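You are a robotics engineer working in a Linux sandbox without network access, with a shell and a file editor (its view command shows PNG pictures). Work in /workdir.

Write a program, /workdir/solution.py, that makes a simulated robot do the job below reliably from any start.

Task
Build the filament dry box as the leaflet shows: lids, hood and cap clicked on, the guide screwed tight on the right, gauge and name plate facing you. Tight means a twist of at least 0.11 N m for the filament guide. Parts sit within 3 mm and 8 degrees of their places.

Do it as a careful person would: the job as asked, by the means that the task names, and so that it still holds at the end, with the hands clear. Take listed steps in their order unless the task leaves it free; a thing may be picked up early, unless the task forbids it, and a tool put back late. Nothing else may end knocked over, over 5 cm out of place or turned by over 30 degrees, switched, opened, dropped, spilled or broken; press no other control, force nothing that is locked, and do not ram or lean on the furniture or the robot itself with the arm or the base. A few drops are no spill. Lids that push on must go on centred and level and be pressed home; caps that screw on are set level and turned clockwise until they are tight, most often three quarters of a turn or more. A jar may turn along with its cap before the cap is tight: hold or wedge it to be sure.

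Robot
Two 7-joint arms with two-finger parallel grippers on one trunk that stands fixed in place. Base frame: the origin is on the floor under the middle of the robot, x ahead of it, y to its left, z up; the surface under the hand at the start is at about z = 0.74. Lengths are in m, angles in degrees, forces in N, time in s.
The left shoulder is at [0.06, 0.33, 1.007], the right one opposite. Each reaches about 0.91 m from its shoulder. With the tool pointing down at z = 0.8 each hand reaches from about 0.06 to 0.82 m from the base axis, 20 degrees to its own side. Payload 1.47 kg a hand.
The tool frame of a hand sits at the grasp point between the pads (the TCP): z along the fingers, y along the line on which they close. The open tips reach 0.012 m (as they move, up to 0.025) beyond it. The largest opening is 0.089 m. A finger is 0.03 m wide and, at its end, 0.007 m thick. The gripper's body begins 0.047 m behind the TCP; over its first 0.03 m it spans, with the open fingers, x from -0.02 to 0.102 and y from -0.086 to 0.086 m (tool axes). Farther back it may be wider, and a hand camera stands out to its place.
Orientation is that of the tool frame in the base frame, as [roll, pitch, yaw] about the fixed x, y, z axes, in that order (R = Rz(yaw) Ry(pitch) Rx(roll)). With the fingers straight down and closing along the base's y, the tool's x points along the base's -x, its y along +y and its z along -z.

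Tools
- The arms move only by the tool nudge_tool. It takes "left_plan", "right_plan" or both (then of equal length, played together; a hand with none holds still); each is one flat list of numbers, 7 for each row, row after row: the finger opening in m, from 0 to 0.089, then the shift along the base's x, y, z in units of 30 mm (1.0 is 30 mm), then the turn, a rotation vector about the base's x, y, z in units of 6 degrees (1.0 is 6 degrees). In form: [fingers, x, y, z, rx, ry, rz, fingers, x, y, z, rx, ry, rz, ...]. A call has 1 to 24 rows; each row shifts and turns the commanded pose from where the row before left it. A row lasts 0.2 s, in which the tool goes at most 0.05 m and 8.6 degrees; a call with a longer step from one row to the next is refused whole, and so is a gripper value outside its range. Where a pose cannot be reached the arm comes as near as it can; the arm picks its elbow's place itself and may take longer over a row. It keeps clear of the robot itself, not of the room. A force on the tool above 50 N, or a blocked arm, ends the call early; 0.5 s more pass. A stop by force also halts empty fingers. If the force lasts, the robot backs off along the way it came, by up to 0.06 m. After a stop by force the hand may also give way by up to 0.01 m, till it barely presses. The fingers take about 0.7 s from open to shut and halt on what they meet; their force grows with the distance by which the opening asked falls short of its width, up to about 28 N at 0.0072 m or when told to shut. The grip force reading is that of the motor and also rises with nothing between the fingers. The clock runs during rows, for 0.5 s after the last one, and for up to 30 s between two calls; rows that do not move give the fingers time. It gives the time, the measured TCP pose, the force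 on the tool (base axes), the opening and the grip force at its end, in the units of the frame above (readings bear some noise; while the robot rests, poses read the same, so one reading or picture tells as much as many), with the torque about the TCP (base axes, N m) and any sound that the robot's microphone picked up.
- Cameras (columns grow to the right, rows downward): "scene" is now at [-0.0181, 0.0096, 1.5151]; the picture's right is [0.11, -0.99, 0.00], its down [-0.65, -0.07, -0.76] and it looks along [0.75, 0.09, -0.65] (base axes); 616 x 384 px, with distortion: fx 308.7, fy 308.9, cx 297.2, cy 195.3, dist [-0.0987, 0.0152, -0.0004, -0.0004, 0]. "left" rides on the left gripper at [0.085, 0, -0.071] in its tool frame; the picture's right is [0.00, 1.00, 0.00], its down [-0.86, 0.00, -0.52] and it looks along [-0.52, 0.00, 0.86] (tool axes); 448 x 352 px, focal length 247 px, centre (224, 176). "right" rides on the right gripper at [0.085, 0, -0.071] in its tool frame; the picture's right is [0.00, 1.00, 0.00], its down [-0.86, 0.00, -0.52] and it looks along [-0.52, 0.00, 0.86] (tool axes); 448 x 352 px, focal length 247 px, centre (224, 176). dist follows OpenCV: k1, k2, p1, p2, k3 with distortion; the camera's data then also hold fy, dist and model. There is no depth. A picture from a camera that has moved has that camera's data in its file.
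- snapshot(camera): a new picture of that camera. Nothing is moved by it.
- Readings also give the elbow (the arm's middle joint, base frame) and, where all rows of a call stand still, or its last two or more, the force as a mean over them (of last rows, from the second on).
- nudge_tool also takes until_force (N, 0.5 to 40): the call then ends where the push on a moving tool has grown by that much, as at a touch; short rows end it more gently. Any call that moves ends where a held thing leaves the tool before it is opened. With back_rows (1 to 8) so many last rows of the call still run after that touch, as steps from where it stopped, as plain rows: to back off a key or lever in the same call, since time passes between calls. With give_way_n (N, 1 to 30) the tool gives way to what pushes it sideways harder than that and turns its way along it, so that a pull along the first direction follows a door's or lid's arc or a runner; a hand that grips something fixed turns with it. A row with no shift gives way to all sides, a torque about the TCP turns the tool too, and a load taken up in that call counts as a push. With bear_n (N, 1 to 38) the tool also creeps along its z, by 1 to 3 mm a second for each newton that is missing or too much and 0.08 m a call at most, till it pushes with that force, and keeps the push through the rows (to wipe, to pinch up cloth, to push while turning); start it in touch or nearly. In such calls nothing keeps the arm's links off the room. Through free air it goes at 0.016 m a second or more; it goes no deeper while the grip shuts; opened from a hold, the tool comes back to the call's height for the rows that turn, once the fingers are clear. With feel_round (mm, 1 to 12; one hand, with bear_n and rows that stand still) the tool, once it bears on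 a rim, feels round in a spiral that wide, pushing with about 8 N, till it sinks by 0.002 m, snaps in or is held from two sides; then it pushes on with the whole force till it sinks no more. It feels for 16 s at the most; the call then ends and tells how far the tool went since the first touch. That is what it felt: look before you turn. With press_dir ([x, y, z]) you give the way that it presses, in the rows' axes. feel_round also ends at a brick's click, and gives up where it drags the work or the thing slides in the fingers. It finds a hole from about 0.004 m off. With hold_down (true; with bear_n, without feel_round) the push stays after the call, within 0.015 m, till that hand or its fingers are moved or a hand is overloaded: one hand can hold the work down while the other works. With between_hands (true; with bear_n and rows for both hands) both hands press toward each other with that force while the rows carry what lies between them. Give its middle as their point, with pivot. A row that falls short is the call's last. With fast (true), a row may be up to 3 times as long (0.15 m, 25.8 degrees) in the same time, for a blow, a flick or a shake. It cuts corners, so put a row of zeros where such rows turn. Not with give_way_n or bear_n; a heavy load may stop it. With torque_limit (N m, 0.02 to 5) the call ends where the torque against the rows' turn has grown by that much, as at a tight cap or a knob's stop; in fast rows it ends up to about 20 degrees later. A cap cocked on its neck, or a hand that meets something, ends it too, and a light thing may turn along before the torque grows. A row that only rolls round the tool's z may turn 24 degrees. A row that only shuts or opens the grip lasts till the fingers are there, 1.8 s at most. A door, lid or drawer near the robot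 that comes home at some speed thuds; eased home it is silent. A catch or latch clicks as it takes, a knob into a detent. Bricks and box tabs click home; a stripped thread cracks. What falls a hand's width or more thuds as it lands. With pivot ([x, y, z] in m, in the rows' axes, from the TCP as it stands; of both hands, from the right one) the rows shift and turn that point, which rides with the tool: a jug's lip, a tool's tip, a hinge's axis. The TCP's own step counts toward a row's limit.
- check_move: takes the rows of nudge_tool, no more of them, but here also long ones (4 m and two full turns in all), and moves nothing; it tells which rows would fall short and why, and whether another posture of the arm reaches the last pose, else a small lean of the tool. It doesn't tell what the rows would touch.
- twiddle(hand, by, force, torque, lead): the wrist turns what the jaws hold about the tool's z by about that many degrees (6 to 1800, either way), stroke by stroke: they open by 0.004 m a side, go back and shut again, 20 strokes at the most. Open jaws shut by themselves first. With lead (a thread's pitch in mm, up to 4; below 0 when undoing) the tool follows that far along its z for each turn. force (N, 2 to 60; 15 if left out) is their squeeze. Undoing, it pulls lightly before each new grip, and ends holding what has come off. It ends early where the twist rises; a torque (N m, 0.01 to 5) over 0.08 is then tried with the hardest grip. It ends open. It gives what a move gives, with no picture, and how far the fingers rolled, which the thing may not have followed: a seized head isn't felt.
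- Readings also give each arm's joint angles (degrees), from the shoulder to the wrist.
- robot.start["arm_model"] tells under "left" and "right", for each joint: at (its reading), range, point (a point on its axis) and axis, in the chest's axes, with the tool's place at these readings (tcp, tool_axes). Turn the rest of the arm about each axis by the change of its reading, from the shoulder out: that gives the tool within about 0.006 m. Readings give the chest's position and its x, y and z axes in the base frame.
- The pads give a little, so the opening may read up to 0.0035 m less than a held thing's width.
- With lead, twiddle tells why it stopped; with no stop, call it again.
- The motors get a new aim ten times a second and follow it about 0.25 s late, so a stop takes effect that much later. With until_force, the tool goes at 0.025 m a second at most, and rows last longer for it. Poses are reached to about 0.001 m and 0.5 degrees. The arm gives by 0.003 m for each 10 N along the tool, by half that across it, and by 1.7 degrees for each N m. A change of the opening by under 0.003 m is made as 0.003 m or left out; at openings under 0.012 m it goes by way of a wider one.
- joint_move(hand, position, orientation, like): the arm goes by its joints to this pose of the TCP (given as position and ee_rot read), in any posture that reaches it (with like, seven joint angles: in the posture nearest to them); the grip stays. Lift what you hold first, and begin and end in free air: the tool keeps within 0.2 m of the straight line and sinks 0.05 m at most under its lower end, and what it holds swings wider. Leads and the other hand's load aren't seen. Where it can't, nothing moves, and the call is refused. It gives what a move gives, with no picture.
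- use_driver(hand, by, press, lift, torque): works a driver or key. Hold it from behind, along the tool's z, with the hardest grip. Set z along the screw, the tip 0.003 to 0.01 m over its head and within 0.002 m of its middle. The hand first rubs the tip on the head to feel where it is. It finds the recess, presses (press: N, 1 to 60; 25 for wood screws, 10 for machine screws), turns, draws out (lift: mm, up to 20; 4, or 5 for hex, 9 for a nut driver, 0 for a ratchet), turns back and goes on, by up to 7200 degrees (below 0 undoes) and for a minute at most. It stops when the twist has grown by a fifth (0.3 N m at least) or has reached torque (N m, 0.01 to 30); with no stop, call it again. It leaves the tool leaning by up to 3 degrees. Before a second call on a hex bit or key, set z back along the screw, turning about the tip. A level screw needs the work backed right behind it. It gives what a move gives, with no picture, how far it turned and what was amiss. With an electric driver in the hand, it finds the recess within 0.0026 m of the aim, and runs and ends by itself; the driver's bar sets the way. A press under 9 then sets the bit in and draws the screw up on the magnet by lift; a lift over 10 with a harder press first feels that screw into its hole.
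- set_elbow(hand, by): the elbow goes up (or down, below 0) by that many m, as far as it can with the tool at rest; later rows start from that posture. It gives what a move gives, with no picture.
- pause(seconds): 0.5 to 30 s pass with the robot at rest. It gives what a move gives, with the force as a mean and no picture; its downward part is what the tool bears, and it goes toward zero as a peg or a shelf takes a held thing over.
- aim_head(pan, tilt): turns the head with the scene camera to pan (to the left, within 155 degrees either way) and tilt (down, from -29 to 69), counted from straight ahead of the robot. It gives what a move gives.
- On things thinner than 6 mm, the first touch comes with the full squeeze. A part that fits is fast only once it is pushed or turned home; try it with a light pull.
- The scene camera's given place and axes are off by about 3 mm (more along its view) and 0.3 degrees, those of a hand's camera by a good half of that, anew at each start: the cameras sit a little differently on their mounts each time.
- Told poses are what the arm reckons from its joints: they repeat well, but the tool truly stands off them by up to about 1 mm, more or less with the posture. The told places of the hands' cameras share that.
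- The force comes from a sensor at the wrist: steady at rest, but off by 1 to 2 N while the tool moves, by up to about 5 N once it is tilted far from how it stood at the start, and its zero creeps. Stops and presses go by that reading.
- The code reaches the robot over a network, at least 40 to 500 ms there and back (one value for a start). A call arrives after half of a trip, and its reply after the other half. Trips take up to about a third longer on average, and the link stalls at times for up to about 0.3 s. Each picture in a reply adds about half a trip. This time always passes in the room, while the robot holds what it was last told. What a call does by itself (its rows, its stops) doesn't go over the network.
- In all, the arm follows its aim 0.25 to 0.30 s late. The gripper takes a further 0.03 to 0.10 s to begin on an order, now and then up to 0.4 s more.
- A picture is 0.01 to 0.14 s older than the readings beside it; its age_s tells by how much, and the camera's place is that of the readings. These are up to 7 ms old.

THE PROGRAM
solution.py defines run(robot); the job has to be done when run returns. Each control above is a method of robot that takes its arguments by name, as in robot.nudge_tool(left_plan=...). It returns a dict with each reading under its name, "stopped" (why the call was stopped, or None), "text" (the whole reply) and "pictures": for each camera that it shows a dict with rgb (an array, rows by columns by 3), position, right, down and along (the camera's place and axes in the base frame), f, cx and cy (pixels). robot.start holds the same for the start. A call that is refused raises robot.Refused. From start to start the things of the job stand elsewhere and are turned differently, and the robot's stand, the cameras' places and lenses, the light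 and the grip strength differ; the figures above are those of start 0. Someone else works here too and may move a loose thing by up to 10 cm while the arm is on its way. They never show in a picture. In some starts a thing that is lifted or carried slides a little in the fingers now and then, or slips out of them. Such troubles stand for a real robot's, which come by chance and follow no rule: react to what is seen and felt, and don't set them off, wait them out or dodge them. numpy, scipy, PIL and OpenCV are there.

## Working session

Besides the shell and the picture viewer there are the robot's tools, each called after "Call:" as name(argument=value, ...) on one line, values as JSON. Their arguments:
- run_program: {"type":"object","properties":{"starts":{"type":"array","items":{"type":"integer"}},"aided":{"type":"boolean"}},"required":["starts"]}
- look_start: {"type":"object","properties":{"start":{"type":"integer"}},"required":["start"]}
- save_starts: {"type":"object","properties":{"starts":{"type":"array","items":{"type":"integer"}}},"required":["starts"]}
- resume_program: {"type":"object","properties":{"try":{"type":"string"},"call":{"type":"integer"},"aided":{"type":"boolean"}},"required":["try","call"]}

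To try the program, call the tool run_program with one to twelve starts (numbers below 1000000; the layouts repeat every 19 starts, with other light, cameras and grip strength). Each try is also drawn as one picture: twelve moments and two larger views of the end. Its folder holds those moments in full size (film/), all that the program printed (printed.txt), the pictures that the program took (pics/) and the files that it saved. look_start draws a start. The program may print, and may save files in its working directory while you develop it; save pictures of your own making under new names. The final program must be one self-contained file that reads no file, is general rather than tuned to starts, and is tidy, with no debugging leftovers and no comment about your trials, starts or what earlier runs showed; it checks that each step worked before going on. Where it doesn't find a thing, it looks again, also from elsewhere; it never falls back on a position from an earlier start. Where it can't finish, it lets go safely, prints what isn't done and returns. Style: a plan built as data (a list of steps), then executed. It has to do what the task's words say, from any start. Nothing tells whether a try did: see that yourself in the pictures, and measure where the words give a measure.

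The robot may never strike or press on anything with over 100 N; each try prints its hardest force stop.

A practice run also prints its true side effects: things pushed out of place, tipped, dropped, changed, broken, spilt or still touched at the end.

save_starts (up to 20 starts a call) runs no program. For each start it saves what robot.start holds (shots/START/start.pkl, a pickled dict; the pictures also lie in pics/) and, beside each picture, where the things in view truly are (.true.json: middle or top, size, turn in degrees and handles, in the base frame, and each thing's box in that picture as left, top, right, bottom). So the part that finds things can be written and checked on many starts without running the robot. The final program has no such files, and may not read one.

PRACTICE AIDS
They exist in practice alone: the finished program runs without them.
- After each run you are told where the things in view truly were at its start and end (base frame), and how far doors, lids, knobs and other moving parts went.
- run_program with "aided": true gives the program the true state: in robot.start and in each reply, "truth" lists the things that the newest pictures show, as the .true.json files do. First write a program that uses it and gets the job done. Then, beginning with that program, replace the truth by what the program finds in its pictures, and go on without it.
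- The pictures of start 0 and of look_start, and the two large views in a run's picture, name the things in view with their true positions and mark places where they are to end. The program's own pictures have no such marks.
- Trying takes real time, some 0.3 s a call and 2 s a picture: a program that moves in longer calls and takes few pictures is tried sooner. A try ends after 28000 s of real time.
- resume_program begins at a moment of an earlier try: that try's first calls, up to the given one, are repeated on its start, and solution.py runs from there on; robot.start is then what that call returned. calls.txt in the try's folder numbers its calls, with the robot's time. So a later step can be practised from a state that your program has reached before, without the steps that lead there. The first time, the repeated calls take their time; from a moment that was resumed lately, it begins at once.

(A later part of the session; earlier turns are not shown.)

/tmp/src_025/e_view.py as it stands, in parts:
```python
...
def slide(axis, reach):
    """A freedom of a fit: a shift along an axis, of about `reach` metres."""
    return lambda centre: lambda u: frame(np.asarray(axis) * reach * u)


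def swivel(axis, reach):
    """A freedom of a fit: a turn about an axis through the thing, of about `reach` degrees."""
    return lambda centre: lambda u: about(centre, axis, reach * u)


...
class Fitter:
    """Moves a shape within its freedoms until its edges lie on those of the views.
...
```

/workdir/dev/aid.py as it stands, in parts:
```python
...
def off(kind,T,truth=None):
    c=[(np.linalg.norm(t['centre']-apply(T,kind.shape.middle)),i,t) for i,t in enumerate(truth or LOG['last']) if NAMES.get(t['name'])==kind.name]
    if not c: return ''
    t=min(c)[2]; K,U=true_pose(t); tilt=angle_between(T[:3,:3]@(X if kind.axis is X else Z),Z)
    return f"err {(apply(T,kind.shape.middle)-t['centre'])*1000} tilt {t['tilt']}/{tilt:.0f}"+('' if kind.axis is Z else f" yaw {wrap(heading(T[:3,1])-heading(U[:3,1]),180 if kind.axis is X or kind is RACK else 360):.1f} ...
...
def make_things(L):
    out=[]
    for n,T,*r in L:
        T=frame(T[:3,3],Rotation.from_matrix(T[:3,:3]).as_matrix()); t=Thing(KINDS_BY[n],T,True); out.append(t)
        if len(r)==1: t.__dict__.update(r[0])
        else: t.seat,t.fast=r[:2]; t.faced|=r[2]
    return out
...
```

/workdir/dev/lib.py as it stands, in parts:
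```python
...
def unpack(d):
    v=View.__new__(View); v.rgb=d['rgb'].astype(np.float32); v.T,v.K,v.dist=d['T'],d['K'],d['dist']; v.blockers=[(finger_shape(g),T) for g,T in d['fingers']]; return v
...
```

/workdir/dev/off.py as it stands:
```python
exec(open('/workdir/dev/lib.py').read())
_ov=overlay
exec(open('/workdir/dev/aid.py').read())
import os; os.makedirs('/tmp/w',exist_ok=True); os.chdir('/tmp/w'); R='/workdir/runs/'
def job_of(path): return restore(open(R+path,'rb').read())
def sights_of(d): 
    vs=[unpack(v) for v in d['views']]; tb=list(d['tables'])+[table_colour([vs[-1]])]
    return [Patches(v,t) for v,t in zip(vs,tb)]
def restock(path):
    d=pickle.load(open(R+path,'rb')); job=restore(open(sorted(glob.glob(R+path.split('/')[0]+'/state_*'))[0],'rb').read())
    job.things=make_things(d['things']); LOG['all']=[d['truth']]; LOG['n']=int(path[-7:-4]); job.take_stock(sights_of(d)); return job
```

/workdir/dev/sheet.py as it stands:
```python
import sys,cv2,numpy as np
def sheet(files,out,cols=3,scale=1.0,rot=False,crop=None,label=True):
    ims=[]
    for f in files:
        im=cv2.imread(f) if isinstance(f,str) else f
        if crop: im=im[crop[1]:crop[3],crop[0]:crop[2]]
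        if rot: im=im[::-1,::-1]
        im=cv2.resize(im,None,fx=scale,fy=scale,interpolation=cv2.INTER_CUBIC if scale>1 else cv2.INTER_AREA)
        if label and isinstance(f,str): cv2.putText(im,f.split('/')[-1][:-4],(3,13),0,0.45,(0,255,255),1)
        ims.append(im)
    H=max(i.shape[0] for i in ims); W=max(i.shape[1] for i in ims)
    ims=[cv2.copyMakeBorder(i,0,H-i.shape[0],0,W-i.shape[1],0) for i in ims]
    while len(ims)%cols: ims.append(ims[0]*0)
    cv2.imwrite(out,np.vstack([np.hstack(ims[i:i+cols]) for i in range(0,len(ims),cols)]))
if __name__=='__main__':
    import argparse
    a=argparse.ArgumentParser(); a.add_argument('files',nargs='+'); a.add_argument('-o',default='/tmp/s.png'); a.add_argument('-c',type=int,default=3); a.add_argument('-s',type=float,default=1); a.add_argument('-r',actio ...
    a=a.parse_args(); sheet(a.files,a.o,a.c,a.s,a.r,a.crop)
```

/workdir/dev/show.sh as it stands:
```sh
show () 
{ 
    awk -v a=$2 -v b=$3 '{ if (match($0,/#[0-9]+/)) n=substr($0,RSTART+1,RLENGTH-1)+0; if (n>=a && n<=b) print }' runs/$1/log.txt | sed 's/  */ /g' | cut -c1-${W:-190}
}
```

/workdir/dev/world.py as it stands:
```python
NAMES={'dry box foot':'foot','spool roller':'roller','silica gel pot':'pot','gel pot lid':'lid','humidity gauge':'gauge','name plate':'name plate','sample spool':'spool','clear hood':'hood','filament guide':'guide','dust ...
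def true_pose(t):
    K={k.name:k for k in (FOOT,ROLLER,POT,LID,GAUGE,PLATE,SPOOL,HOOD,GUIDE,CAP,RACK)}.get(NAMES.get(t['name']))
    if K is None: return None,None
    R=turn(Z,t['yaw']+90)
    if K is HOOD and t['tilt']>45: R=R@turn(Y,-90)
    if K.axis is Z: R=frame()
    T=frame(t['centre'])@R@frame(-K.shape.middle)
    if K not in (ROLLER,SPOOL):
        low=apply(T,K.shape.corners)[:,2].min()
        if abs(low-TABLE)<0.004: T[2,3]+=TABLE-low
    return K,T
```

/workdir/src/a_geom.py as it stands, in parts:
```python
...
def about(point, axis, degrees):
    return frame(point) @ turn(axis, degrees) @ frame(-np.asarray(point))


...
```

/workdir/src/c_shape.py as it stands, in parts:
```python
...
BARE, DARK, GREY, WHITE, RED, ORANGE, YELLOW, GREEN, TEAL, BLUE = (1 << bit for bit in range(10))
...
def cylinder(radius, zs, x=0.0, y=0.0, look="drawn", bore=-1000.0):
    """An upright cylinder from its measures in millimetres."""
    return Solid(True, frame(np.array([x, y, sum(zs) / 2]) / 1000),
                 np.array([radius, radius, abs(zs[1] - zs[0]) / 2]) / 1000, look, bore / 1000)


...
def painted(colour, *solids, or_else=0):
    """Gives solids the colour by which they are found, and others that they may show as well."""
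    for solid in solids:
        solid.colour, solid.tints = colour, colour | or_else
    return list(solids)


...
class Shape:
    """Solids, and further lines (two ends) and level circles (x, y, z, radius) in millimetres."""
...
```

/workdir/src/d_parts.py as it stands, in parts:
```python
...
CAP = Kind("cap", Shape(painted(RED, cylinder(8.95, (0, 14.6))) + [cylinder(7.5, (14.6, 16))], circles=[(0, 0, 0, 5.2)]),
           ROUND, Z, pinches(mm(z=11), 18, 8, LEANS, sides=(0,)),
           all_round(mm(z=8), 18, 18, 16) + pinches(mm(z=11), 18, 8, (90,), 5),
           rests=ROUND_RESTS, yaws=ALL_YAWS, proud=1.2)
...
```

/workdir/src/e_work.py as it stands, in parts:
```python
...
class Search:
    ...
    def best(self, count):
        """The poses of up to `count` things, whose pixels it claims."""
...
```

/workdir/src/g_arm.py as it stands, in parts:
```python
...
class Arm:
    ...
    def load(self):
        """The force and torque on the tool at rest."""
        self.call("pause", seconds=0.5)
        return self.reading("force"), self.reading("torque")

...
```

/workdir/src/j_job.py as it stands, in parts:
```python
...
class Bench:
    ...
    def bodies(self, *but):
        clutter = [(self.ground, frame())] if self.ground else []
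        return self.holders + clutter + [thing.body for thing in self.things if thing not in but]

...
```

View /tmp/s.png

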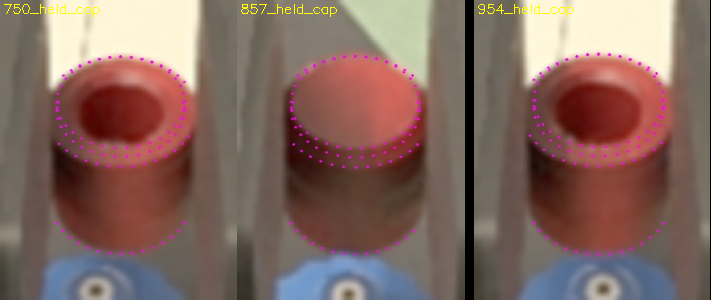

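```bash
cd /workdir; cat > /tmp/c3.py <<'E'
exec(open('/workdir/dev/off.py').read())
job=job_of('030_start98/state_030.pkl')
def shapes():
    yield 'now',CAP.shape
    yield 'B',Shape(painted(RED, cylinder(8.95, (0, 14.6))) + [cylinder(7.5, (14.6, 16),look='plain')], circles=[(0, 0, 0, 5.4),(0,0,16,7.5)])
    yield 'C',Shape(painted(RED, cylinder(8.95, (0, 15.3)))+ [cylinder(7.5, (15.3, 16),look='plain')], circles=[(0, 0, 0, 5.4)])
    yield 'D',Shape(painted(RED, cylinder(8.95, (0, 16))), circles=[(0, 0, 0, 5.4)])
def flip(k,T): return T@about(k.shape.middle,X,180)
def score(views,shape,T,others):
    return Fitter(views,shape,T,[slide(a,0.0015) for a in (X,Y,Z)],[swivel(a,3) for a in (X,Y,Z)],others).best().score
for f in sorted(glob.glob(R+'030_start98/exam_*cap.pkl'),key=lambda f:int(f.split('_')[-2])):
    d=pickle.load(open(f,'rb')); job.things=make_things(d['things']); th=job.things[d['i']]; V=[unpack(v) for v in d['views']]
    T=th.T if th.T[0,2]<0 else flip(CAP,th.T)
    print(f[-18:],[f"{n} {score(V,s,T,job.bodies(th)):.2f}/{score(V,s,flip(CAP,T),job.bodies(th)):.2f}" for n,s in shapes()])
for f in [R+f'030_start98/{n}_held_cap.pkl' for n in (750,954,857,1048)]+sorted(glob.glob(R+'030_start1*/*_held_cap.pkl'))[:10]:
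    d=pickle.load(open(f,'rb')); job.things=make_things(d['things']); th=job.things[d['i']]; V=[unpack(d['view'])]
    tilt=[t['tilt'] for t in d['truth'] if 'cap' in t['name']][0]
    T=th.T if tilt<90 else flip(CAP,th.T)
    print(f[14:],tilt,[f"{n} {score(V,s,T,()):.2f}/{score(V,s,flip(CAP,T),()):.2f}" for n,s in shapes()])
E
python3 /tmp/c3.py; cat src/f_plan.py
```

```text
8/exam_738_cap.pkl ['now 0.42/0.46', 'B 0.49/0.46', 'C 0.52/0.50', 'D 0.50/0.47']
8/exam_847_cap.pkl ['now 0.45/0.43', 'B 0.51/0.47', 'C 0.52/0.48', 'D 0.53/0.52']
8/exam_942_cap.pkl ['now 0.46/0.38', 'B 0.53/0.42', 'C 0.54/0.43', 'D 0.54/0.48']
/exam_1038_cap.pkl ['now 0.54/0.49', 'B 0.61/0.56', 'C 0.63/0.55', 'D 0.68/0.65']
/exam_1142_cap.pkl ['now 0.55/0.47', 'B 0.63/0.52', 'C 0.63/0.56', 'D 0.67/0.65']
/exam_1234_cap.pkl ['now 0.47/0.45', 'B 0.53/0.48', 'C 0.59/0.53', 'D 0.61/0.58']
030_start98/750_held_cap.pkl 178 ['now 0.70/0.56', 'B 0.71/0.70', 'C 0.62/0.69', 'D 0.58/0.60']
030_start98/954_held_cap.pkl 179 ['now 0.72/0.59', 'B 0.72/0.74', 'C 0.62/0.73', 'D 0.58/0.64']
030_start98/857_held_cap.pkl 0 ['now 0.70/0.52', 'B 0.80/0.52', 'C 0.75/0.49', 'D 0.58/0.41']
030_start98/1048_held_cap.pkl 1 ['now 0.72/0.55', 'B 0.82/0.55', 'C 0.75/0.50', 'D 0.62/0.41']
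030_start100/617_held_cap.pkl 0 ['now 0.69/0.50', 'B 0.73/0.49', 'C 0.73/0.45', 'D 0.61/0.42']
030_start101/605_held_cap.pkl 0 ['now 0.67/0.49', 'B 0.75/0.48', 'C 0.66/0.41', 'D 0.52/0.35']
030_start102/714_held_cap.pkl 0 ['now 0.55/0.48', 'B 0.61/0.47', 'C 0.66/0.41', 'D 0.52/0.41']
030_start105/675_held_cap.pkl 0 ['now 0.67/0.47', 'B 0.71/0.46', 'C 0.68/0.42', 'D 0.56/0.37']
030_start106/693_held_cap.pkl 0 ['now 0.71/0.52', 'B 0.75/0.50', 'C 0.74/0.47', 'D 0.66/0.45']
030_start107/615_held_cap.pkl 0 ['now 0.65/0.46', 'B 0.68/0.45', 'C 0.67/0.42', 'D 0.60/0.40']
030_start108/628_held_cap.pkl 0 ['now 0.55/0.43', 'B 0.61/0.44', 'C 0.58/0.42', 'D 0.47/0.37']
030_start112/725_held_cap.pkl 1 ['now 0.57/0.40', 'B 0.62/0.40', 'C 0.56/0.35', 'D 0.45/0.32']

# ---------------------------------------------------------------- planning

Hold = collections.namedtuple("Hold", "hand grasp tool q cost")
Access = collections.namedtuple("Access", "hold opening way")
Transfer = collections.namedtuple("Transfer", "pick place goal")
HOVER = 0.065
AT_EASE = 0.03
PICK_MARGINS = (0.012, 0.007, 0.004, 0.0025)
PLACE_MARGINS = (0.006, 0.003, 0.0018)
POSTURES = ((0, 20, 0, 90, 0, 50, 0), (10, 50, -15, 90, -130, 60, 0), (-10, 50, 15, 90, 130, 60, 0))


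def crowded(points, room, bodies):
    """Whether any of the points comes nearer to a body than its room allows."""
    low, high = points.min(axis=0), points.max(axis=0)
    room = np.broadcast_to(room, len(points))
    for shape, T in bodies:
        centre, reach = apply(T, shape.middle), shape.radius + room.max()
        if (centre + reach > low).all() and (centre - reach < high).all():
            near = np.linalg.norm(points - centre, axis=1) < reach
            if near.any() and (shape.clearance(T, points[near]) < room[near]).any():
                return True
    return False


def hand_hits(tool, gap, bodies, extra=0.0):
    points, room = hand_points(round(gap, 4))
    points = apply(tool, points)
    return bool((points[:, 2] - room - extra < TABLE).any()) or crowded(points, room + extra, bodies)


def between(A, B, share, long_way=False):
    """A pose on the way from A to B: a turn about the vertical, a tilt and a straight shift."""
    R = B[:3, :3] @ A[:3, :3].T
    yaw = np.degrees(np.arctan2(R[1, 0] - R[0, 1], R[0, 0] + R[1, 1]))
    tilt = twist_between(turn(Z, yaw) @ A, B)
    yaw -= 360 * np.sign(yaw) * long_way
    tilt = turn(Z, -yaw)[:3, :3] @ tilt
    return frame(A[:3, 3] + share * (B[:3, 3] - A[:3, 3]), (turn(Z, share * yaw) @ turn(tilt, share) @ A)[:3, :3])


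def pair_cost(pair):
    a, b = pair
    return a.cost + b.cost + np.abs(a.q - b.q).max() / 300


def pairs(picks, places):
    """Holds at two places with the same hand and grasp, cheapest first."""
    return sorted(((a, b) for a in picks for b in places if a.hand == b.hand and a.grasp is b.grasp), key=pair_cost)


def lengthened(chains, stops, start):
    """For each stop (a pose and its holds), the cheapest of the costed chains of stops with that one put before it."""
    onward, longer = {}, []
    for cost, chain in chains:
        for hold in chain[0][1]:
            key = hold.hand, id(hold.grasp)
            onward[key] = min(onward.get(key, (np.inf,)), (cost + hold.cost, chain), key=lambda way: way[0])
    for pose, holds in stops:
        ways = [(hold.cost + cost, chain) for hold in holds for cost, chain in [onward.get((hold.hand, id(hold.grasp)), (0, 0))] if chain]
        if ways:
            cost, chain = min(ways, key=lambda way: way[0])
            longer.append((cost + 2 * distance(start, pose), [(pose, holds)] + chain))
    return longer


class Planner:
    """Chooses hands, grasps and paths that the arms can reach and that touch nothing.

    A `whim` above zero shifts the costs about, so that a failed step is not tried the same way again.
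    """

    def __init__(self, start):
        self.arms = {hand: Kinematics(start, hand) for hand in HANDS}
        self.whim = 0.0

    def postures(self, hand, tools):
        """The easiest posture for each tool pose and its cost, which is infinite out of reach."""
        arm = self.arms[hand]
        best, cost = np.zeros((len(tools), 7)), np.full(len(tools), np.inf)
        out = tools[:, :3, 3] - 0.247 * tools[:, :3, 2] - arm.shoulder
        near = np.linalg.norm(out, axis=1) < 0.72
        level = tools[:, 2, 2] > -0.75
        for rest in POSTURES:
            some = np.flatnonzero(near & (level | (rest is POSTURES[0])))
            if len(some):
                q, ease = arm.postures(tools[some], rest)
                slack = np.minimum(q - arm.low, arm.high - q).min(axis=1)
                price = 0.04 / np.maximum(ease, 1e-9) + 4 / slack + np.abs(q[:, [2, 4, 6]]).sum(axis=1) / 500
                better = (ease > AT_EASE) & (price < cost[some]) & ~self.too_low(hand, q)
                best[some[better]], cost[some[better]] = q[better], price[better]
        return best, cost + self.whim * (1 + np.sin(40 * self.whim + 2 * arm.side + tools[:, :3, :3].sum(axis=(1, 2)) * 5))

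    def too_low(self, hand, q):
        centres, radii = self.arms[hand].balls(q)
        return (centres[..., 2] - radii < TABLE + 0.005).any(axis=1)

    def arm_hits(self, hand, q, bodies):
        centres, radii = self.arms[hand].balls(q)
        return self.too_low(hand, q)[0] or crowded(centres[0], radii, bodies)

    def track(self, hand, q, tools, bodies, least=0.01):
        """The last posture if the arm can follow these poses from q with the `least` ease, else None."""
        for tool in tools:
            found, ease = self.arms[hand].solve(tool[None], q[None], rounds=5)
            if ease[0] < least or np.abs(found[0] - q).max() > 45 or self.arm_hits(hand, found, bodies):
                return None
            q = found[0]
        return q

    def holds(self, kind, poses, grasps):
        """For each pose of a part, the grasps within reach, cheapest first."""
        found, options = [[] for _ in poses], []
        for grasp, S in itertools.product(grasps, kind.turns):
            tools = np.array(poses) @ S @ grasp.T
            lowest = (tools[:, 2, :3] @ hand_points(round(grasp.width, 4))[0].T).min(axis=1) + tools[:, 2, 3]
            options += [(i, grasp, tools[i]) for i in np.flatnonzero((lowest > TABLE + 0.001) & (tools[:, 2, 2] < 0.05))]
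        for hand in HANDS if options else ():
            for (i, grasp, tool), q, cost in zip(options, *self.postures(hand, np.array([o[2] for o in options]))):
                if np.isfinite(cost):
                    lever = np.hypot(*(tool[:3, 3] - apply(poses[i], kind.shape.middle))[:2]) * (kind is SPOOL)
                    found[i].append(Hold(hand, grasp, tool, q, cost + grasp.cost / 2 + 12 * lever))
        return [sorted(holds, key=lambda hold: hold.cost) for holds in found]

    def access(self, hold, body, bodies, margins):
        """The widest opening and a direction in which the empty hand comes to this hold or leaves it."""
        width, tool = hold.grasp.width, hold.tool
        if hand_hits(tool, width + 0.0025, bodies + [body]) or self.arm_hits(hold.hand, hold.q, bodies + [body]):
            return None
        for margin, way in itertools.product(margins, (-tool[:3, 2], Z)):
            opening = min(OPEN, width + 2 * margin)
            path = [frame(way * d) @ tool for d in np.linspace(0, HOVER, 7)]
            if (not any(hand_hits(T, opening, bodies + [body]) for T in path)
                    and self.track(hold.hand, hold.q, path[3::3], bodies, AT_EASE) is not None):
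                return Access(hold, opening, way)
        return None

    def carry(self, hand, q, start, goal, kind, grip, width, bodies):
        """Tool poses that carry a part, low over all in the way, from one tool pose to above another.

        `grip` is the part's frame in the tool's.
        """
        middle = grip @ frame(kind.shape.middle)
        A, B = start @ middle, goal @ middle
        for long_way in (False, True):
            angle = np.linalg.norm(twist_between(A, B))
            if long_way and angle < 100:
                break
            count = int(max(distance(A, B) / 0.02, abs(360 * long_way - angle) / 8)) + 2
            line_of = [between(A, B, share, long_way) for share in np.linspace(0, 1, count)]
            heights = []
            for T in line_of:
                tool = frame((0, 0, min(A[2, 3], B[2, 3]) - T[2, 3])) @ T @ inverse(middle)
                for lift in np.arange(0, 0.35, 0.008):
                    raised = shift(z=lift) @ tool
                    points = apply(raised @ grip, kind.points)
                    if not (points[:, 2].min() < TABLE + 0.012 or crowded(points, 0.010, bodies)
                            or hand_hits(raised, width, bodies, 0.008)):
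                        break
                heights.append(min(A[2, 3], B[2, 3]) + lift)
            heights[0], heights[-1] = max(heights[0], A[2, 3] + 0.012), max(heights[-1], B[2, 3] + 0.012)
            heights = np.minimum(np.maximum.accumulate(heights), np.maximum.accumulate(heights[::-1])[::-1])
            last = heights[-1]
            heights = ndimage.maximum_filter1d(heights, 3)
            path = [shift(z=z - T[2, 3]) @ T @ inverse(middle) for z, T in zip(np.r_[heights, last], line_of + [B])]
            if self.track(hand, q, [between(start, path[0], 0.5)] + path + [goal], bodies) is not None:
                return path
        return None

    def transfer(self, kind, start, goal, picks, places, bodies, tries=12):
        """The cheapest pair of holds that takes a part from `start` to `goal` in one grasp."""
        known = {}

        def access(hold, T, margins):
            if id(hold) not in known:
                known[id(hold)] = self.access(hold, (kind.shape, T), bodies, margins)
            return known[id(hold)]

        for a, b in pairs(picks, places):
            place = access(b, goal, PLACE_MARGINS)
            pick = place and access(a, start, PICK_MARGINS)
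            if pick:
                grip = inverse(a.grasp.T)
                if self.carry(a.hand, a.q, a.tool, b.tool, kind, grip, a.grasp.width, bodies) is not None:
                    return Transfer(pick, place, goal)
                tries -= 1
                if tries == 0:
                    break
        return None

    def route(self, kind, start, goal, bodies, spots=(), spare=()):
        """The first transfer on the way to the goal, which may lead by some of the free `spots`."""
        picks, places = self.holds(kind, [start, goal], [*kind.grasps, *spare])
        direct = self.transfer(kind, start, goal, picks, places, bodies)
        if direct or not spots:
            return direct
        picks = self.usable(picks, (kind.shape, start), bodies, PICK_MARGINS, 12 + 2 * len(spare))
        places = self.usable(places, (kind.shape, goal), bodies, PLACE_MARGINS, 12 + 2 * len(spare))
        if not picks or not places:
            return None
        grasps = list({id(grasp): grasp for grasp in [hold.grasp for hold in picks + places] + list(spare)}.values())
        stops, chains = list(zip(spots, self.holds(kind, spots, grasps))), [(0.0, [(goal, places)])]
        for _ in range(4 if spare else 1):
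            chains = lengthened(chains, stops, start)
            options = [(cost + pair_cost(pair), chain) for cost, chain in chains for pair in pairs(picks, chain[0][1])[:1]]
            for _, chain in sorted(options, key=lambda option: option[0])[:40]:
                legs = (self.transfer(kind, A, B, a, b, bodies, 3) for (A, a), (B, b) in zip([(start, picks)] + chain, chain))
                first = next(legs)
                if first and all(legs):
                    return first
        return None

    def usable(self, holds, body, bodies, margins, most=12):
        """The best hold of each grasp and hand that can be come at."""
        found = {}
        for hold in holds:
            key = hold.hand, id(hold.grasp)
            if key not in found and len(found) < most and self.access(hold, body, bodies, margins):
                found[key] = hold
        return list(found.values())

    def haul(self, kind, start, goal, bodies, spots, fits):
        """A slide over the table to a place from which there is a route to the goal."""
        centre = apply(start, kind.shape.middle)
        moves = [(shift(x, y) @ about(centre, Z, a) @ start, 4 * np.hypot(x, y) + abs(a) / 150)
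                 for x in np.arange(-0.18, 0.01, 0.03) for y in np.arange(-0.12, 0.13, 0.04) for a in range(-90, 91, 18)]
        moves = [(T, effort) for T, effort in moves if fits(T)]
        poses = [T for T, _ in moves]
        picks = self.usable(self.holds(kind, [start], kind.hauls)[0], (kind.shape, start), bodies, PICK_MARGINS[:2])
        options = [(pair_cost(pair) + later[0].cost * 2 + effort, T, pair)
                   for (T, effort), holds, later in zip(moves, self.holds(kind, poses, kind.hauls),
                                                       self.holds(kind, poses, kind.grasps))
                   for pair in pairs(picks, holds)[:1] if later] if picks and moves else []
        for _, T, (a, b) in sorted(options, key=lambda option: option[0])[:150]:
            path = [between(start, T, share) for share in np.linspace(0, 1, 10)]
            tools = [P @ a.grasp.T for P in path]
            place = self.access(b, (kind.shape, T), bodies, PICK_MARGINS[:2])
            if (place and not any(crowded(apply(P, kind.points), 0.004, bodies) for P in path[1:])
                    and not any(hand_hits(tool, a.grasp.width, bodies) for tool in tools)
                    and self.track(a.hand, a.q, tools, bodies) is not None and self.route(kind, T, goal, bodies, spots)):
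                return Transfer(self.access(a, (kind.shape, start), bodies, PICK_MARGINS), place, T)
        return None
```

```bash
cd /workdir; cat src/g_arm.py; cat dev/res.sh dev/build.sh; ls dev
```

```text
# ---------------------------------------------------------------- the arms

STILL = (np.zeros(3), np.zeros(3))
STEADY_PUSH = 20.0
TIGHT = 0.11
PITCH = 0.0015


class Arm:
    """One arm with its fingers and camera. Both arms share `state`, the robot's last readings."""

    def __init__(self, robot, hand, state, shoulder):
        self.robot, self.hand, self.state, self.shoulder = robot, hand, state, shoulder
        self.opening = OPEN
        self.mount, self.table = MOUNT, None
        self.snaps, self.pops = 0, 0

    def reading(self, name):
        return np.array(self.state[f"{self.hand}_{name}"], float)

    @property
    def pose(self):
        return frame(self.reading("position"), Rotation.from_euler("xyz", self.reading("ee_rot"), degrees=True).as_matrix())

    @property
    def q(self):
        return self.reading("joint angles")

    @property
    def gap(self):
        return float(self.reading("finger_gap"))

    def call(self, control, **arguments):
        try:
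            reply = getattr(self.robot, control)(**arguments)
        except self.robot.Refused as refusal:
            raise Trouble(f"the {self.hand} arm refused a move: {refusal}") from refusal
        self.state.update(reply)
        heard = str(reply.get("heard"))
        self.snaps += "snap" in heard or "click" in heard
        self.pops += "pop" in heard
        return reply["stopped"]

    def nudge(self, steps, **options):
        """Plays rows of (shift, turn). True if they ended at a touch that `options` ask for."""
        rows = [float(v) for move, spin in steps for v in (self.opening, *np.divide(move, 0.03), *np.divide(spin, 6))]
        stopped = self.call("nudge_tool", **{f"{self.hand}_plan": rows}, **options)
        if stopped and not (options and ("as much as was asked" in stopped or "blocked" in stopped)):
            raise Trouble(f"the {self.hand} arm was {stopped}")
        return bool(stopped)

    def follow(self, poses, stride=0.03, rest=2, **options):
        steps = []
        for A, B in zip([self.pose] + list(poses), poses):
            move, spin = B[:3, 3] - A[:3, 3], twist_between(A, B)
            count = int(max(np.linalg.norm(move) / stride, np.linalg.norm(spin) / 7)) + 1
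            steps += [(move / count, spin / count)] * count
        steps += [STILL] * rest
        return any(self.nudge(steps[k:k + 24], **options) for k in range(0, len(steps), 24))

    def settle(self, pose):
        """Goes to a pose near by and works off what is left of the way."""
        for _ in range(2):
            self.follow([pose], 0.015)
            if distance(self.pose, pose) < 0.0008:
                return
        if distance(self.pose, pose) > 0.003:
            raise Trouble(f"the {self.hand} arm falls short")

    def jump(self, pose, q):
        euler = Rotation.from_matrix(pose[:3, :3]).as_euler("xyz", degrees=True)
        stopped = self.call("joint_move", hand=self.hand, position=pose[:3, 3].tolist(),
                            orientation=euler.tolist(), like=np.round(q, 1).tolist())
        if stopped:
            raise Trouble(f"the {self.hand} arm was {stopped}")

    def fingers(self, opening):
        self.opening = float(np.clip(opening, 0, OPEN))
        self.nudge([STILL] * 2)

    def holds(self, width):
        return width - 0.005 < self.gap < width + 0.003 and self.reading("finger_force") > 8

    def look(self):
        view = View(self.robot.snapshot(camera=self.hand)["pictures"][self.hand])
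        return view.moved(self.pose @ self.mount, [(finger_shape(self.gap), self.pose)])

    def calibrate(self, views):
        """Finds where the camera sits from the finger tips in its views, and gives those views corrected."""
        fit = Fitter([view.moved(MOUNT) for view in views], finger_outline(self.gap), frame(),
                     [slide(axis, 0.005) for axis in MOUNT[:3, :3].T]).best()
        before, self.mount, self.table = self.mount, inverse(fit.T) @ MOUNT, table_colour(views)
        return [view.moved(view.T @ inverse(before) @ self.mount, view.blockers) for view in views]

    def load(self):
        """The force and torque on the tool at rest."""
        self.call("pause", seconds=0.5)
        return self.reading("force"), self.reading("torque")

    def lower(self, depth, wiggle):
        """Sets a held thing down by about `depth`, with a `wiggle` where it catches. Gives the way left."""
        zero, floor, force = self.load()[0], self.pose[2, 3] - depth, np.zeros(3)
        for radius in (0.0007, 0.0012, 0.0018, 0.0018) * wiggle + (None,):
            if force[2] < 1.5:
                self.follow([shift(z=floor - 0.004 - self.pose[2, 3]) @ self.pose], 0.003, until_force=2.5)
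                force = self.load()[0] - zero
            if self.pose[2, 3] - floor < 0.0018 or radius is None:
                break
            ring = radius * np.array([(0, 0, 0)] + [Y, -X, -Y, X, Y, -X, -Y] + [(0, 0, 0)])
            sway = np.outer((0, 1, 1, -1, -1, 1, -1, 0, 0), Z)
            lean = 0.0003 * force * [1, 1, 0] - 0.001 * (3.5 - force[2]) * Z
            self.nudge([(lean, 0 * Z), *zip(np.diff(ring, axis=0), np.diff(sway, axis=0))] + [STILL] * 3)
            force = self.reading("force") - zero
        return self.pose[2, 3] - floor

    def press(self, depth, limit):
        """Goes down by `depth`, or until something snaps or it bears `limit` newtons. True if it bore that.

        Under load the arm bends away from its shoulder; each step makes up for that and yields sideways.
        The last of the force comes in one stroke, as the arm does not keep up so hard a push.
        """
        zero, snaps, floor = self.load()[0], self.snaps, self.pose[2, 3] - depth
        if not self.follow([shift(z=-depth) @ self.pose], 0.003, until_force=3):
            return False
        touch, total = self.pose, np.zeros(3)
        way = 0.25 * unit((self.shoulder - touch[:3, 3]) * [1, 1, 0]) - Z
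        force = self.load()[0] - zero
        while self.pose[2, 3] > floor and self.snaps == snaps:
            if force[2] < STEADY_PUSH:
                moves = [0.0003 * force * [1, 1, 0] + 0.004 * (way if force[2] > 2 else -Z)]
                self.nudge([(moves[0], 0 * Z)] + [STILL] * 3)
            else:
                moves = [0.0048 * way] * 10
                if self.nudge([(move, 0 * Z) for move in moves], until_force=limit - force[2]):
                    return True
            total, force = total + sum(moves), self.reading("force") - zero
        self.nudge([((self.pose[:3, 3] - touch[:3, 3] - total) / 3, 0 * Z)] * 3 + [STILL] * 2)
        return False

    def swing(self, centre, angle, aside=(0, 0, 0)):
        """Turns the hand about the vertical through `centre`."""
        count = int(abs(angle) / 5) + 1
        points = [apply(about(centre, Z, a), self.pose[:3, 3]) for a in np.linspace(0, angle, count + 1)]
        self.nudge([(move + np.divide(aside, count), Z * angle / count) for move in np.diff(points, axis=0)] + [STILL] * 3)

    def twist(self, centre):
        """The torque on the tool about the vertical through `centre`."""
        return (self.reading("torque") + np.cross(self.pose[:3, 3] - centre, self.reading("force")))[2]

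    def tighten(self, centre, angle, width):
        """Grips a screw-on part and turns it clockwise by up to `angle`, yielding sideways. True if it is tight."""
        free_force, free_twist = self.load()[0], self.twist(centre)
        self.fingers(width - 0.012)
        if not self.holds(width):
            raise Trouble("the grip for screwing failed")
        twists = [0.0] * 4
        while angle > 0 and twists[-1] < 2.7 * TIGHT and np.mean(twists[-4:]) < 2 * TIGHT:
            step = min(angle, 9.0 if max(twists[-2:]) < TIGHT else 2.5)
            self.swing(centre, -step, 0.00012 * (self.reading("force") - free_force))
            twists.append(self.twist(centre) - free_twist)
            angle -= step
        return twists[-1] >= 2.7 * TIGHT or np.mean(twists[-4:]) >= 2 * TIGHT
#!/bin/bash
# res.sh main state.pkl
cd /workdir; dev/build.sh $1; echo "STATE='$(base64 -w0 $2)'" >> solution.py
#!/bin/bash
cd /workdir
if [ -n "$1" ]; then cat src/*.py dev/world.py dev/aid.py "$@" > solution.py; else cat src/*.py > solution.py; fi
python3 -m py_compile solution.py && wc -l solution.py
aid.py
base0.py
base1.py
build.sh
cam.py
colstats.py
fitcap.py
fitfoot.py
fithood.py
fitparts.py
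fitspool.py
lib.py
m_end.py
m_flip.py
m_hood.py
m_press.py
m_screw.py
m_skip.py
main1.py
main2.py
main3.py
main4.py
none.py
off.py
ov.py
res.sh
sheet.py
show.sh
sub.py
summ.py
testfind.py
testheld.py
testhood.py
testplan.py
world.py
```

```bash
cd /workdir; cat dev/m_flip.py; grep -v "^   #" runs/030_start102/log.txt | sed -n 14,60p | cut -c1-190; . dev/show.sh; W=170 show 030_start102 66 76
```

```text
def main(job):
    job.survey()
    for kind,rest in ((LID,LID.rests[2]),(CAP,CAP.rests[2]),(POT,POT.rests[2]),(GUIDE,GUIDE.rests[1]),(PLATE,PLATE.rests[1]),(GAUGE,GAUGE.rests[0]@about(GAUGE.shape.middle,Y,180))):
        try:
            th=[t for t in job.things if t.kind is kind][0]
            def exam():
                T=th.T
                try: job.examine(th)
                except Trouble as t: print(t)
                if kind.axis is Z and T[:3,2]@th.T[:3,2]<0.8: print('WRONG'); th.T=T
                if kind in MARKED: job.read_face(th)
            exam()
            goal=sum(itertools.islice(job.spots(th,[rest],0.08),1),[])[0]
            for i in range(5):
                print('== flip',kind.name); done=job.move(th,goal); exam()
                if done: break
        except Trouble as t: print(t,'; looking again'); job.back_off()
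    job.survey()
 #30 found cap m0 [ 517.9 -127.1  748. ] err [-0.1 -0.1  0. ] tilt 0/0
 #30 found name plate m0 [ 571.8 -110.   752. ] err [-0.2 -0.   0. ] tilt 0/0 yaw -179.9
 #30 found gauge m0 [554.1  60.  756. ] err [ 0.1 -0.   0. ] tilt 0/0 yaw 179.0
 #30 stock cpu 18 foot err [-1.2 -0.6 -0.3] tilt 0/0 yaw -0.0 unsure []
== place roller 31 64.6 cpu 19
 #31 plan roller l1 lean 8/8 open 0.044/0.032 q [ 28  14  -3 138  -7  21  30] to [658.8 133.4 767. ]  cpu 0
 #34 locate roller moved [2.2 0.1 0. ] [0.  0.  0.4] s0.53/0.90 L0.58 err [-0.4  0.2 -0.5] tilt 90/90 yaw 0.2 
 #34 plan roller l1 lean 8/8 open 0.044/0.032 q [ 27  15  -3 137  -7  21  30] to [658.8 133.4 767. ]  cpu 0
 #37 locate roller moved [0.1 0.3 0. ] [0.  0.  0.2] s0.52/0.91 L0.60 err [-0.2  0.5 -0.5] tilt 90/90 yaw 0.5 
 #42 held roller moved [ 0.5  0.  -0. ] [ 0.   0.1 -0.1] s0.60/0.60 L0.59 err [-0.   0.3 -0.2] tilt 91/90 yaw -0.3 
 #42 locate foot moved [1.1 1.1 0. ] [0.  0.  0.2] s0.55/0.64 L0.62 err [-0.1  0.5 -0.3] tilt 0/0 yaw 0.1 
 #46 down left 0.1
 #49 locate foot moved [-0.6  0.2  0. ] [ 0.  0. -0.] s0.57/0.83 L0.63 err [-0.7  0.7 -0.3] tilt 0/0 yaw 0.1 
 #49 locate roller moved [ 0.1 -0.5  0. ] [0.  0.  0.5] s0.55/0.95 L0.61 err [ 0.4  0.3 -0. ] tilt 90/90 yaw 0.6 
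 #49 result roller [ 0.1 33.5 27. ] (0, 34, 27)
== place roller 50 95.5 cpu 21
 #50 plan roller l1 lean 8/8 open 0.044/0.032 q [ 36  19  -4 130  -7  24  38] to [659.4  66.7 767. ]  cpu 0
 #52 locate roller moved [-0.2  0.1  0. ] [ 0.   0.  -0.2] s0.54/0.92 L0.57 err [ 0.7  0.1 -0.5] tilt 90/90 yaw -0.1 
 #52 plan roller l1 lean 8/8 open 0.044/0.032 q [ 36  19  -4 130  -7  24  38] to [659.4  66.7 767. ]  cpu 0
 #55 locate roller moved [0.1 0.1 0. ] [0.  0.  0.6] s0.54/0.91 L0.59 err [ 0.8  0.2 -0.5] tilt 90/90 yaw 0.5 
 #60 held roller moved [ 0.4 -0.2  0.6] [0.  0.4 0.2] s0.56/0.60 L0.58 err [0.6 0.  0.2] tilt 91/90 yaw -0.1 
 #60 locate foot moved [ 0.4 -0.2  0. ] [0.  0.  0.1] s0.53/0.58 L0.58 err [-0.3  0.5 -0.3] tilt 0/0 yaw 0.1 
 #65 down left 0.2
 #68 locate foot moved [-0.4 -0.2  0. ] [ 0.  0. -0.] s0.54/0.78 L0.59 err [-0.7  0.4 -0.3] tilt 0/0 yaw 0.1 
 #68 locate roller moved [0.9 0.4 0. ] [-0.  -0.   0.3] s0.58/0.95 L0.60 err [ 0.2  0.7 -0. ] tilt 90/90 yaw 0.4 
 #68 result roller [  0.9 -33.6  27. ] (0, -34, 27)
== place pot 69 124.8 cpu 24
 #69 plan pot l5 lean 38/38 open 0.054/0.042 q [ 26  57 -18  71 -30  48  97] to [681.2 177.4 750. ]  cpu 2
 #71 locate pot moved [0.9 0.1 0. ] [0. 0. 0.] s0.71/1.00 L0.62 err [ 0.1  0.1 -0.2] tilt 0/0 
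 #71 plan pot l6 lean 45/45 open 0.038/0.036 q [ 33  53 -28  86 -39  28  98] to [681.2 177.4 750. ]  cpu 2
the hand met something on its way to the pot; looking again
 #101 found spool m0 [695.4 346.3 800. ] err [ 0.4  0.3 -6. ] tilt 90/90 yaw 0.5
 #101 found roller rack m0 [480.9 107.1 751.5] err [-2.1 -0.9  0.5] tilt 0/0 yaw 0.6
 #101 found pot m0 [774.8 270.8 759.8] err [-1.2 -0.2 -0.2] tilt 0/0
 #101 found pot m0 [507.4 222.8 759.8] err [-1.6 -0.2 -0.2] tilt 0/0
 #101 found pot m0 [439.8 283.3 759.8] err [-1.2 -0.7 -0.2] tilt 0/0
 #101 found hood m0 [ 705.6 -145.5  788.4] err [-0.4  0.5 -0.6] tilt 90/90 yaw 0.3
 #101 found lid m0 [612.1 309.4 745.5] err [-0.9 -0.6  0.5] tilt 0/180
 #101 found lid m0 [599.7 377.5 745.5] err [-1.3  0.5  0.5] tilt 0/180
 #101 found lid m0 [591.2 491.5 745.5] err [-1.8 -0.5  0.5] tilt 0/180
 #101 found guide m0 [570.1 -45.7 755. ] err [-0.9  0.3  0. ] tilt 0/0
 #101 found cap m0 [ 517.3 -126.4  748. ] err [-0.7  0.6  0. ] tilt 0/0
 #101 found name plate m0 [ 571.4 -109.5  752. ] err [-0.6  0.5  0. ] tilt 0/0 yaw -179.9
 #101 found gauge m0 [553.7  60.  756. ] err [-0.3 -0.   0. ] tilt 0/0 yaw -179.7
 #101 stock cpu 55 foot err [-1.4  0.  -0.3] tilt 0/0 yaw -0.0 unsure ['pot']
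== place pot 102 209.9 cpu 83
 #102 examine pot
 #66 nudge l t121 p [657.6 66.8 780.6] F [0.1, -0.2, 0.1] M [0.04, 0.03, 0.01] g 0.0324 0.0 q [24 43 1 89 -6 41 29]
 #67 nudge l t123 p [648.4 67.4 844.9] F [0.3, -0.3, -0.2] M [0.06, 0.05, 0.0] g 0.0324 0.0 q [24 36 1 90 -6 47 29]
 #68 locate foot moved [-0.4 -0.2 0. ] [ 0. 0. -0.] s0.54/0.78 L0.59 err [-0.7 0.4 -0.3] tilt 0/0 yaw 0.1 
 #68 locate roller moved [0.9 0.4 0. ] [-0. -0. 0.3] s0.58/0.95 L0.60 err [ 0.2 0.7 -0. ] tilt 90/90 yaw 0.4 
 #68 result roller [ 0.9 -33.6 27. ] (0, -34, 27)
 #69 pause l t125 p [648.4 67.4 844.9] F [0.2, -0.3, -0.1] M [0.05, 0.02, 0.0] g 0.0324 0.1 q [24 36 1 90 -6 47 29]
== place pot 69 124.8 cpu 24
 #69 plan pot l5 lean 38/38 open 0.054/0.042 q [ 26 57 -18 71 -30 48 97] to [681.2 177.4 750. ] cpu 2
 #70 nudge l t130 p [749.7 225.7 837.2] F [0.5, -0.3, 0.2] M [0.02, 0.06, 0.05] g 0.0545 0.1 q [ 38 53 -30 75 -18 50 91]
 #71 locate pot moved [0.9 0.1 0. ] [0. 0. 0.] s0.71/1.00 L0.62 err [ 0.1 0.1 -0.2] tilt 0/0 
 #71 plan pot l6 lean 45/45 open 0.038/0.036 q [ 33 53 -28 86 -39 28 98] to [681.2 177.4 750. ] cpu 2
 #72 nudge l t134 p [734.8 229.3 830.4] F [0.5, -0.4, 0.1] M [0.04, 0.07, 0.06] g 0.0384 0.1 q [ 46 47 -37 94 -32 30 94]
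 #73 nudge l t138 p [764.4 258.3 790. ] F [0.4, -0.7, 0.2] M [0.04, 0.06, 0.09] g 0.0384 0.1 STOP q [ 39 55 -35 88 -30 27 92]
the hand met something on its way to the pot; looking again
 #74 nudge l t141 p [764.2 258.2 854.8] F [0.4, -0.3, 0.1] M [0.04, 0.05, 0.07] g 0.0384 0.0 q [ 40 47 -35 89 -30 31 88]
 #75 nudge l t142 p [763.9 258.5 980.4] F [0.5, -0.4, 0.3] M [0.02, 0.09, 0.07] g 0.0384 0.0 q [ 40 36 -34 84 -28 43 78]
 #76 joint l t145 p [ 584.4 560.4 1039.8] F [0.2, -0.3, -0.1] M [0.04, 0.02, 0.03] g 0.0384 0.1 q [-17 -1 -10 116 22 38 -42]
```

```bash
cd /workdir; grep -n -E "HEARD|twists|^==|looking again" runs/030_start108/log.txt | tail -42 | cut -c1-200 | awk '!/twists False/'
```

```text
38:== place roller 31 66.2 cpu 18
63:== place roller 49 98.3 cpu 21
88:== place pot 67 128.0 cpu 23
113:== place pot 85 156.6 cpu 25
140:== place pot 105 194.6 cpu 28
166:== place lid 124 227.1 cpu 30
191:== click lid 142 257.9 cpu 32
204:   #155 nudge l t276 p [736.9 125.4 822.6] F [-1.1, 1.0, 19.2] M [0.01, 0.13, -0.03] g 0.0 22.5  HEARD snap q [13 42  5 88 -7 28  6]
208:== place lid 158 281.2 cpu 33
236:== click lid 179 322.2 cpu 35
251:   #194 nudge r t345 p [737.8 -23.6 824.1] F [-2.3, -0.6, 2.7] M [0.02, -0.14, 0.0] g 0.0 21.9 STOP HEARD snap q [22 49  2 76  1 32 -7]
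254:== place lid 196 347.8 cpu 36
282:== click lid 217 385.9 cpu 38
296:   #231 nudge l t406 p [699.4 124.1 823.3] F [-1.0, 0.8, 3.8] M [-0.03, 0.09, -0.02] g 0.0 21.6 STOP HEARD snap q [12 39  7 90 -8 37  8]
299:== place gauge 233 409.4 cpu 39
331:== place name plate 257 453.0 cpu 41
362:== place spool 280 496.5 cpu 43
388:== place hood 300 530.2 cpu 46
449:== click hood 351 632.8 cpu 62
464:   #366 nudge r t655 p [709.5  49.5 951.1] F [-1.8, -0.8, 0.7] M [0.07, -0.15, 0.09] g 0.0 23.0 STOP HEARD snap q [ 37  39  -6  77 -22  37  49]
467:== place guide 368 658.5 cpu 62
497:== screw guide 391 702.4 cpu 65
706:   #589 nudge l t1056 p [700.9 -25.5 936.9] F [-0.3, 1.5, 0.4] M [-0.08, 0.0, -0.06] g 0.0258 28.2  HEARD pop q [ 51  44 -25  70  -9  50  58]
712:  twists True
717:== click hood 598 1069.1 cpu 68
732:   #613 nudge l t1092 p [708.1  49.6 950.7] F [-1.1, 0.7, 2.3] M [-0.05, 0.09, -0.08] g 0.0 22.5 STOP HEARD snap q [ 33  28 -11  97   0  22  10]
735:== place cap 615 1094.7 cpu 68
766:== click cap 639 1139.1 cpu 71
780:   #653 nudge r t1160 p [712.6 -20.1 967.7] F [0.8, 1.2, 21.0] M [-0.11, -0.04, 0.01] g 0.0 21.5  HEARD snap q [19 36  9 75 -6 48 -1]
```

```bash
cd /workdir; . dev/show.sh; W=150 show 030_start108 572 598; grep -E "#1(2[6-9]|3[0-9]) (locate|held|plan)|looking again" runs/030_start102/log.txt | cut -c1-170; python3 dev/sheet.py runs/030_start102/071_locate_pot.jpg runs/030_start102/1[23]?_locate_foot.jpg -o /tmp/s.png -c 4 -s 1.2
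```

```text
 #572 nudge l t1026 p [700.8 -23.7 937.5] F [0.1, 1.6, 0.4] M [-0.09, 0.08, -0.09] g 0.0255 28.1 q [ 49 41 -23 76 -8 43 48]
 #573 nudge l t1027 p [700.6 -22.5 937.3] F [-0.1, 1.3, 0.6] M [-0.09, 0.05, -0.09] g 0.0255 27.8 q [ 46 38 -19 81 -7 37 38]
 #574 nudge l t1029 p [700.9 -21.2 937.3] F [0.5, 1.8, 0.3] M [-0.09, 0.05, -0.11] g 0.0255 27.9 q [ 42 36 -14 84 -5 33 27]
 #575 nudge l t1031 p [701.2 -19.9 936.9] F [0.4, 0.7, 0.5] M [-0.06, 0.05, -0.08] g 0.0255 28.2 q [36 34 -8 86 -3 30 14]
 #576 nudge l t1032 p [701.6 -18.7 937.1] F [0.3, 1.0, 0.3] M [-0.06, 0.04, -0.09] g 0.0255 28.3 q [30 34 -2 87 1 29 1]
 #577 nudge l t1034 p [702.3 -17.5 937.1] F [0.6, 0.7, 0.6] M [-0.06, 0.05, -0.08] g 0.0255 27.6 q [ 24 34 5 86 4 30 -12]
 #578 nudge l t1036 p [703.1 -16.8 937. ] F [1.3, -1.5, 0.3] M [-0.01, -0.06, -0.07] g 0.0255 27.4 q [ 18 35 11 85 6 32 -24]
 #579 nudge l t1038 p [704. -16. 937.] F [0.9, -1.5, 0.4] M [-0.02, 0.0, -0.04] g 0.0255 27.7 q [ 14 37 16 82 8 36 -36]
 #580 nudge l t1040 p [705.3 -15.3 937.1] F [-1.7, -1.0, 0.4] M [-0.06, 0.02, -0.08] g 0.0255 27.9 q [ 10 40 20 78 9 41 -46]
 #581 nudge l t1042 p [706.3 -14.6 937.1] F [0.0, 0.7, 0.0] M [-0.05, 0.0, -0.06] g 0.0255 27.4 q [ 8 43 23 72 9 48 -55]
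 #582 nudge l t1044 p [707.3 -14.7 936.9] F [0.7, -1.5, 0.1] M [-0.09, 0.0, -0.01] g 0.0255 27.7 q [ 7 46 25 68 9 52 -61]
 twists False
 #583 nudge l t1046 p [707.4 -15. 937.2] F [0.2, 0.7, 0.3] M [-0.07, 0.05, -0.06] g 0.0456 0.1 q [ 7 46 25 67 9 53 -61]
 #584 nudge l t1051 p [701.5 -24.2 937.9] F [0.2, 0.6, 0.2] M [-0.08, 0.03, -0.07] g 0.0456 0.1 q [ 50 44 -25 71 -8 49 57]
 #585 locate guide moved [-0. -0.2 0. ] [0. 0. 0.] s0.64/1.00 L0.66 err [-0.1 0.2 0.7] tilt 0/0 
 #586 nudge l t1052 p [700.9 -25.2 935.8] F [0.1, 0.7, 0.2] M [-0.09, 0.02, -0.07] g 0.0456 0.1 q [ 51 44 -25 70 -9 50 58]
 #587 nudge l t1054 p [701. -26.3 936.7] F [0.0, 0.6, 0.2] M [-0.07, 0.02, -0.07] g 0.0456 0.0 q [ 51 44 -25 70 -9 50 58]
 #588 pause l t1055 p [701. -26.2 936.8] F [-0.1, 0.5, 0.4] M [-0.07, 0.01, -0.07] g 0.0456 0.0 q [ 51 44 -25 70 -9 50 58]
 #589 nudge l t1056 p [700.9 -25.5 936.9] F [-0.3, 1.5, 0.4] M [-0.08, 0.0, -0.06] g 0.0258 28.2 HEARD pop q [ 51 44 -25 70 -9 50 58]
 #590 nudge l t1058 p [700.3 -24.4 936.5] F [0.1, 0.7, 0.4] M [-0.1, 0.02, 0.03] g 0.0258 28.0 q [ 50 41 -24 76 -7 43 48]
 #591 nudge l t1060 p [699.7 -22.9 936.7] F [-0.5, 0.7, 0.3] M [-0.04, 0.01, 0.07] g 0.0258 28.2 q [ 47 38 -20 81 -7 37 38]
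 #592 nudge l t1061 p [700.1 -22.5 936.8] F [-0.8, 0.7, 0.3] M [-0.06, 0.07, 0.11] g 0.0258 28.0 q [ 46 38 -19 82 -6 36 35]
 #593 nudge l t1063 p [700. -21.9 936.8] F [-0.5, 0.4, 0.3] M [-0.09, 0.03, 0.09] g 0.0258 28.2 q [ 45 37 -17 83 -6 35 32]
 #594 nudge l t1064 p [700.5 -21.5 936.9] F [-1.0, 0.5, 0.3] M [-0.05, 0.03, 0.23] g 0.0258 27.6 q [ 43 36 -16 83 -5 34 29]
 twists True
 #595 nudge l t1066 p [700.5 -21.4 936.9] F [0.1, 0.7, 0.5] M [-0.09, 0.05, -0.09] g 0.0456 0.0 q [ 43 36 -16 84 -5 34 28]
 #596 nudge l t1068 p [700.6 -21.7 976.8] F [0.3, 0.7, 0.3] M [-0.09, 0.06, -0.09] g 0.0456 0.0 q [ 43 34 -16 80 -5 39 27]
 #597 locate hood moved [-0.1 -0.8 0. ] [ 0. 0. -0.4] s0.86/0.55 L0.24 err [ 0.4 -0.2 -0. ] tilt 0/0 yaw -0.5 
 #598 pause l t1069 p [700.6 -21.6 976.6] F [0.2, 0.7, 0.3] M [-0.08, 0.04, -0.09] g 0.0456 0.0 q [ 43 34 -16 80 -5 39 27]
== click hood 598 1069.1 cpu 68
the hand met something on its way to the pot; looking again
the foot is not where it was; looking again
```

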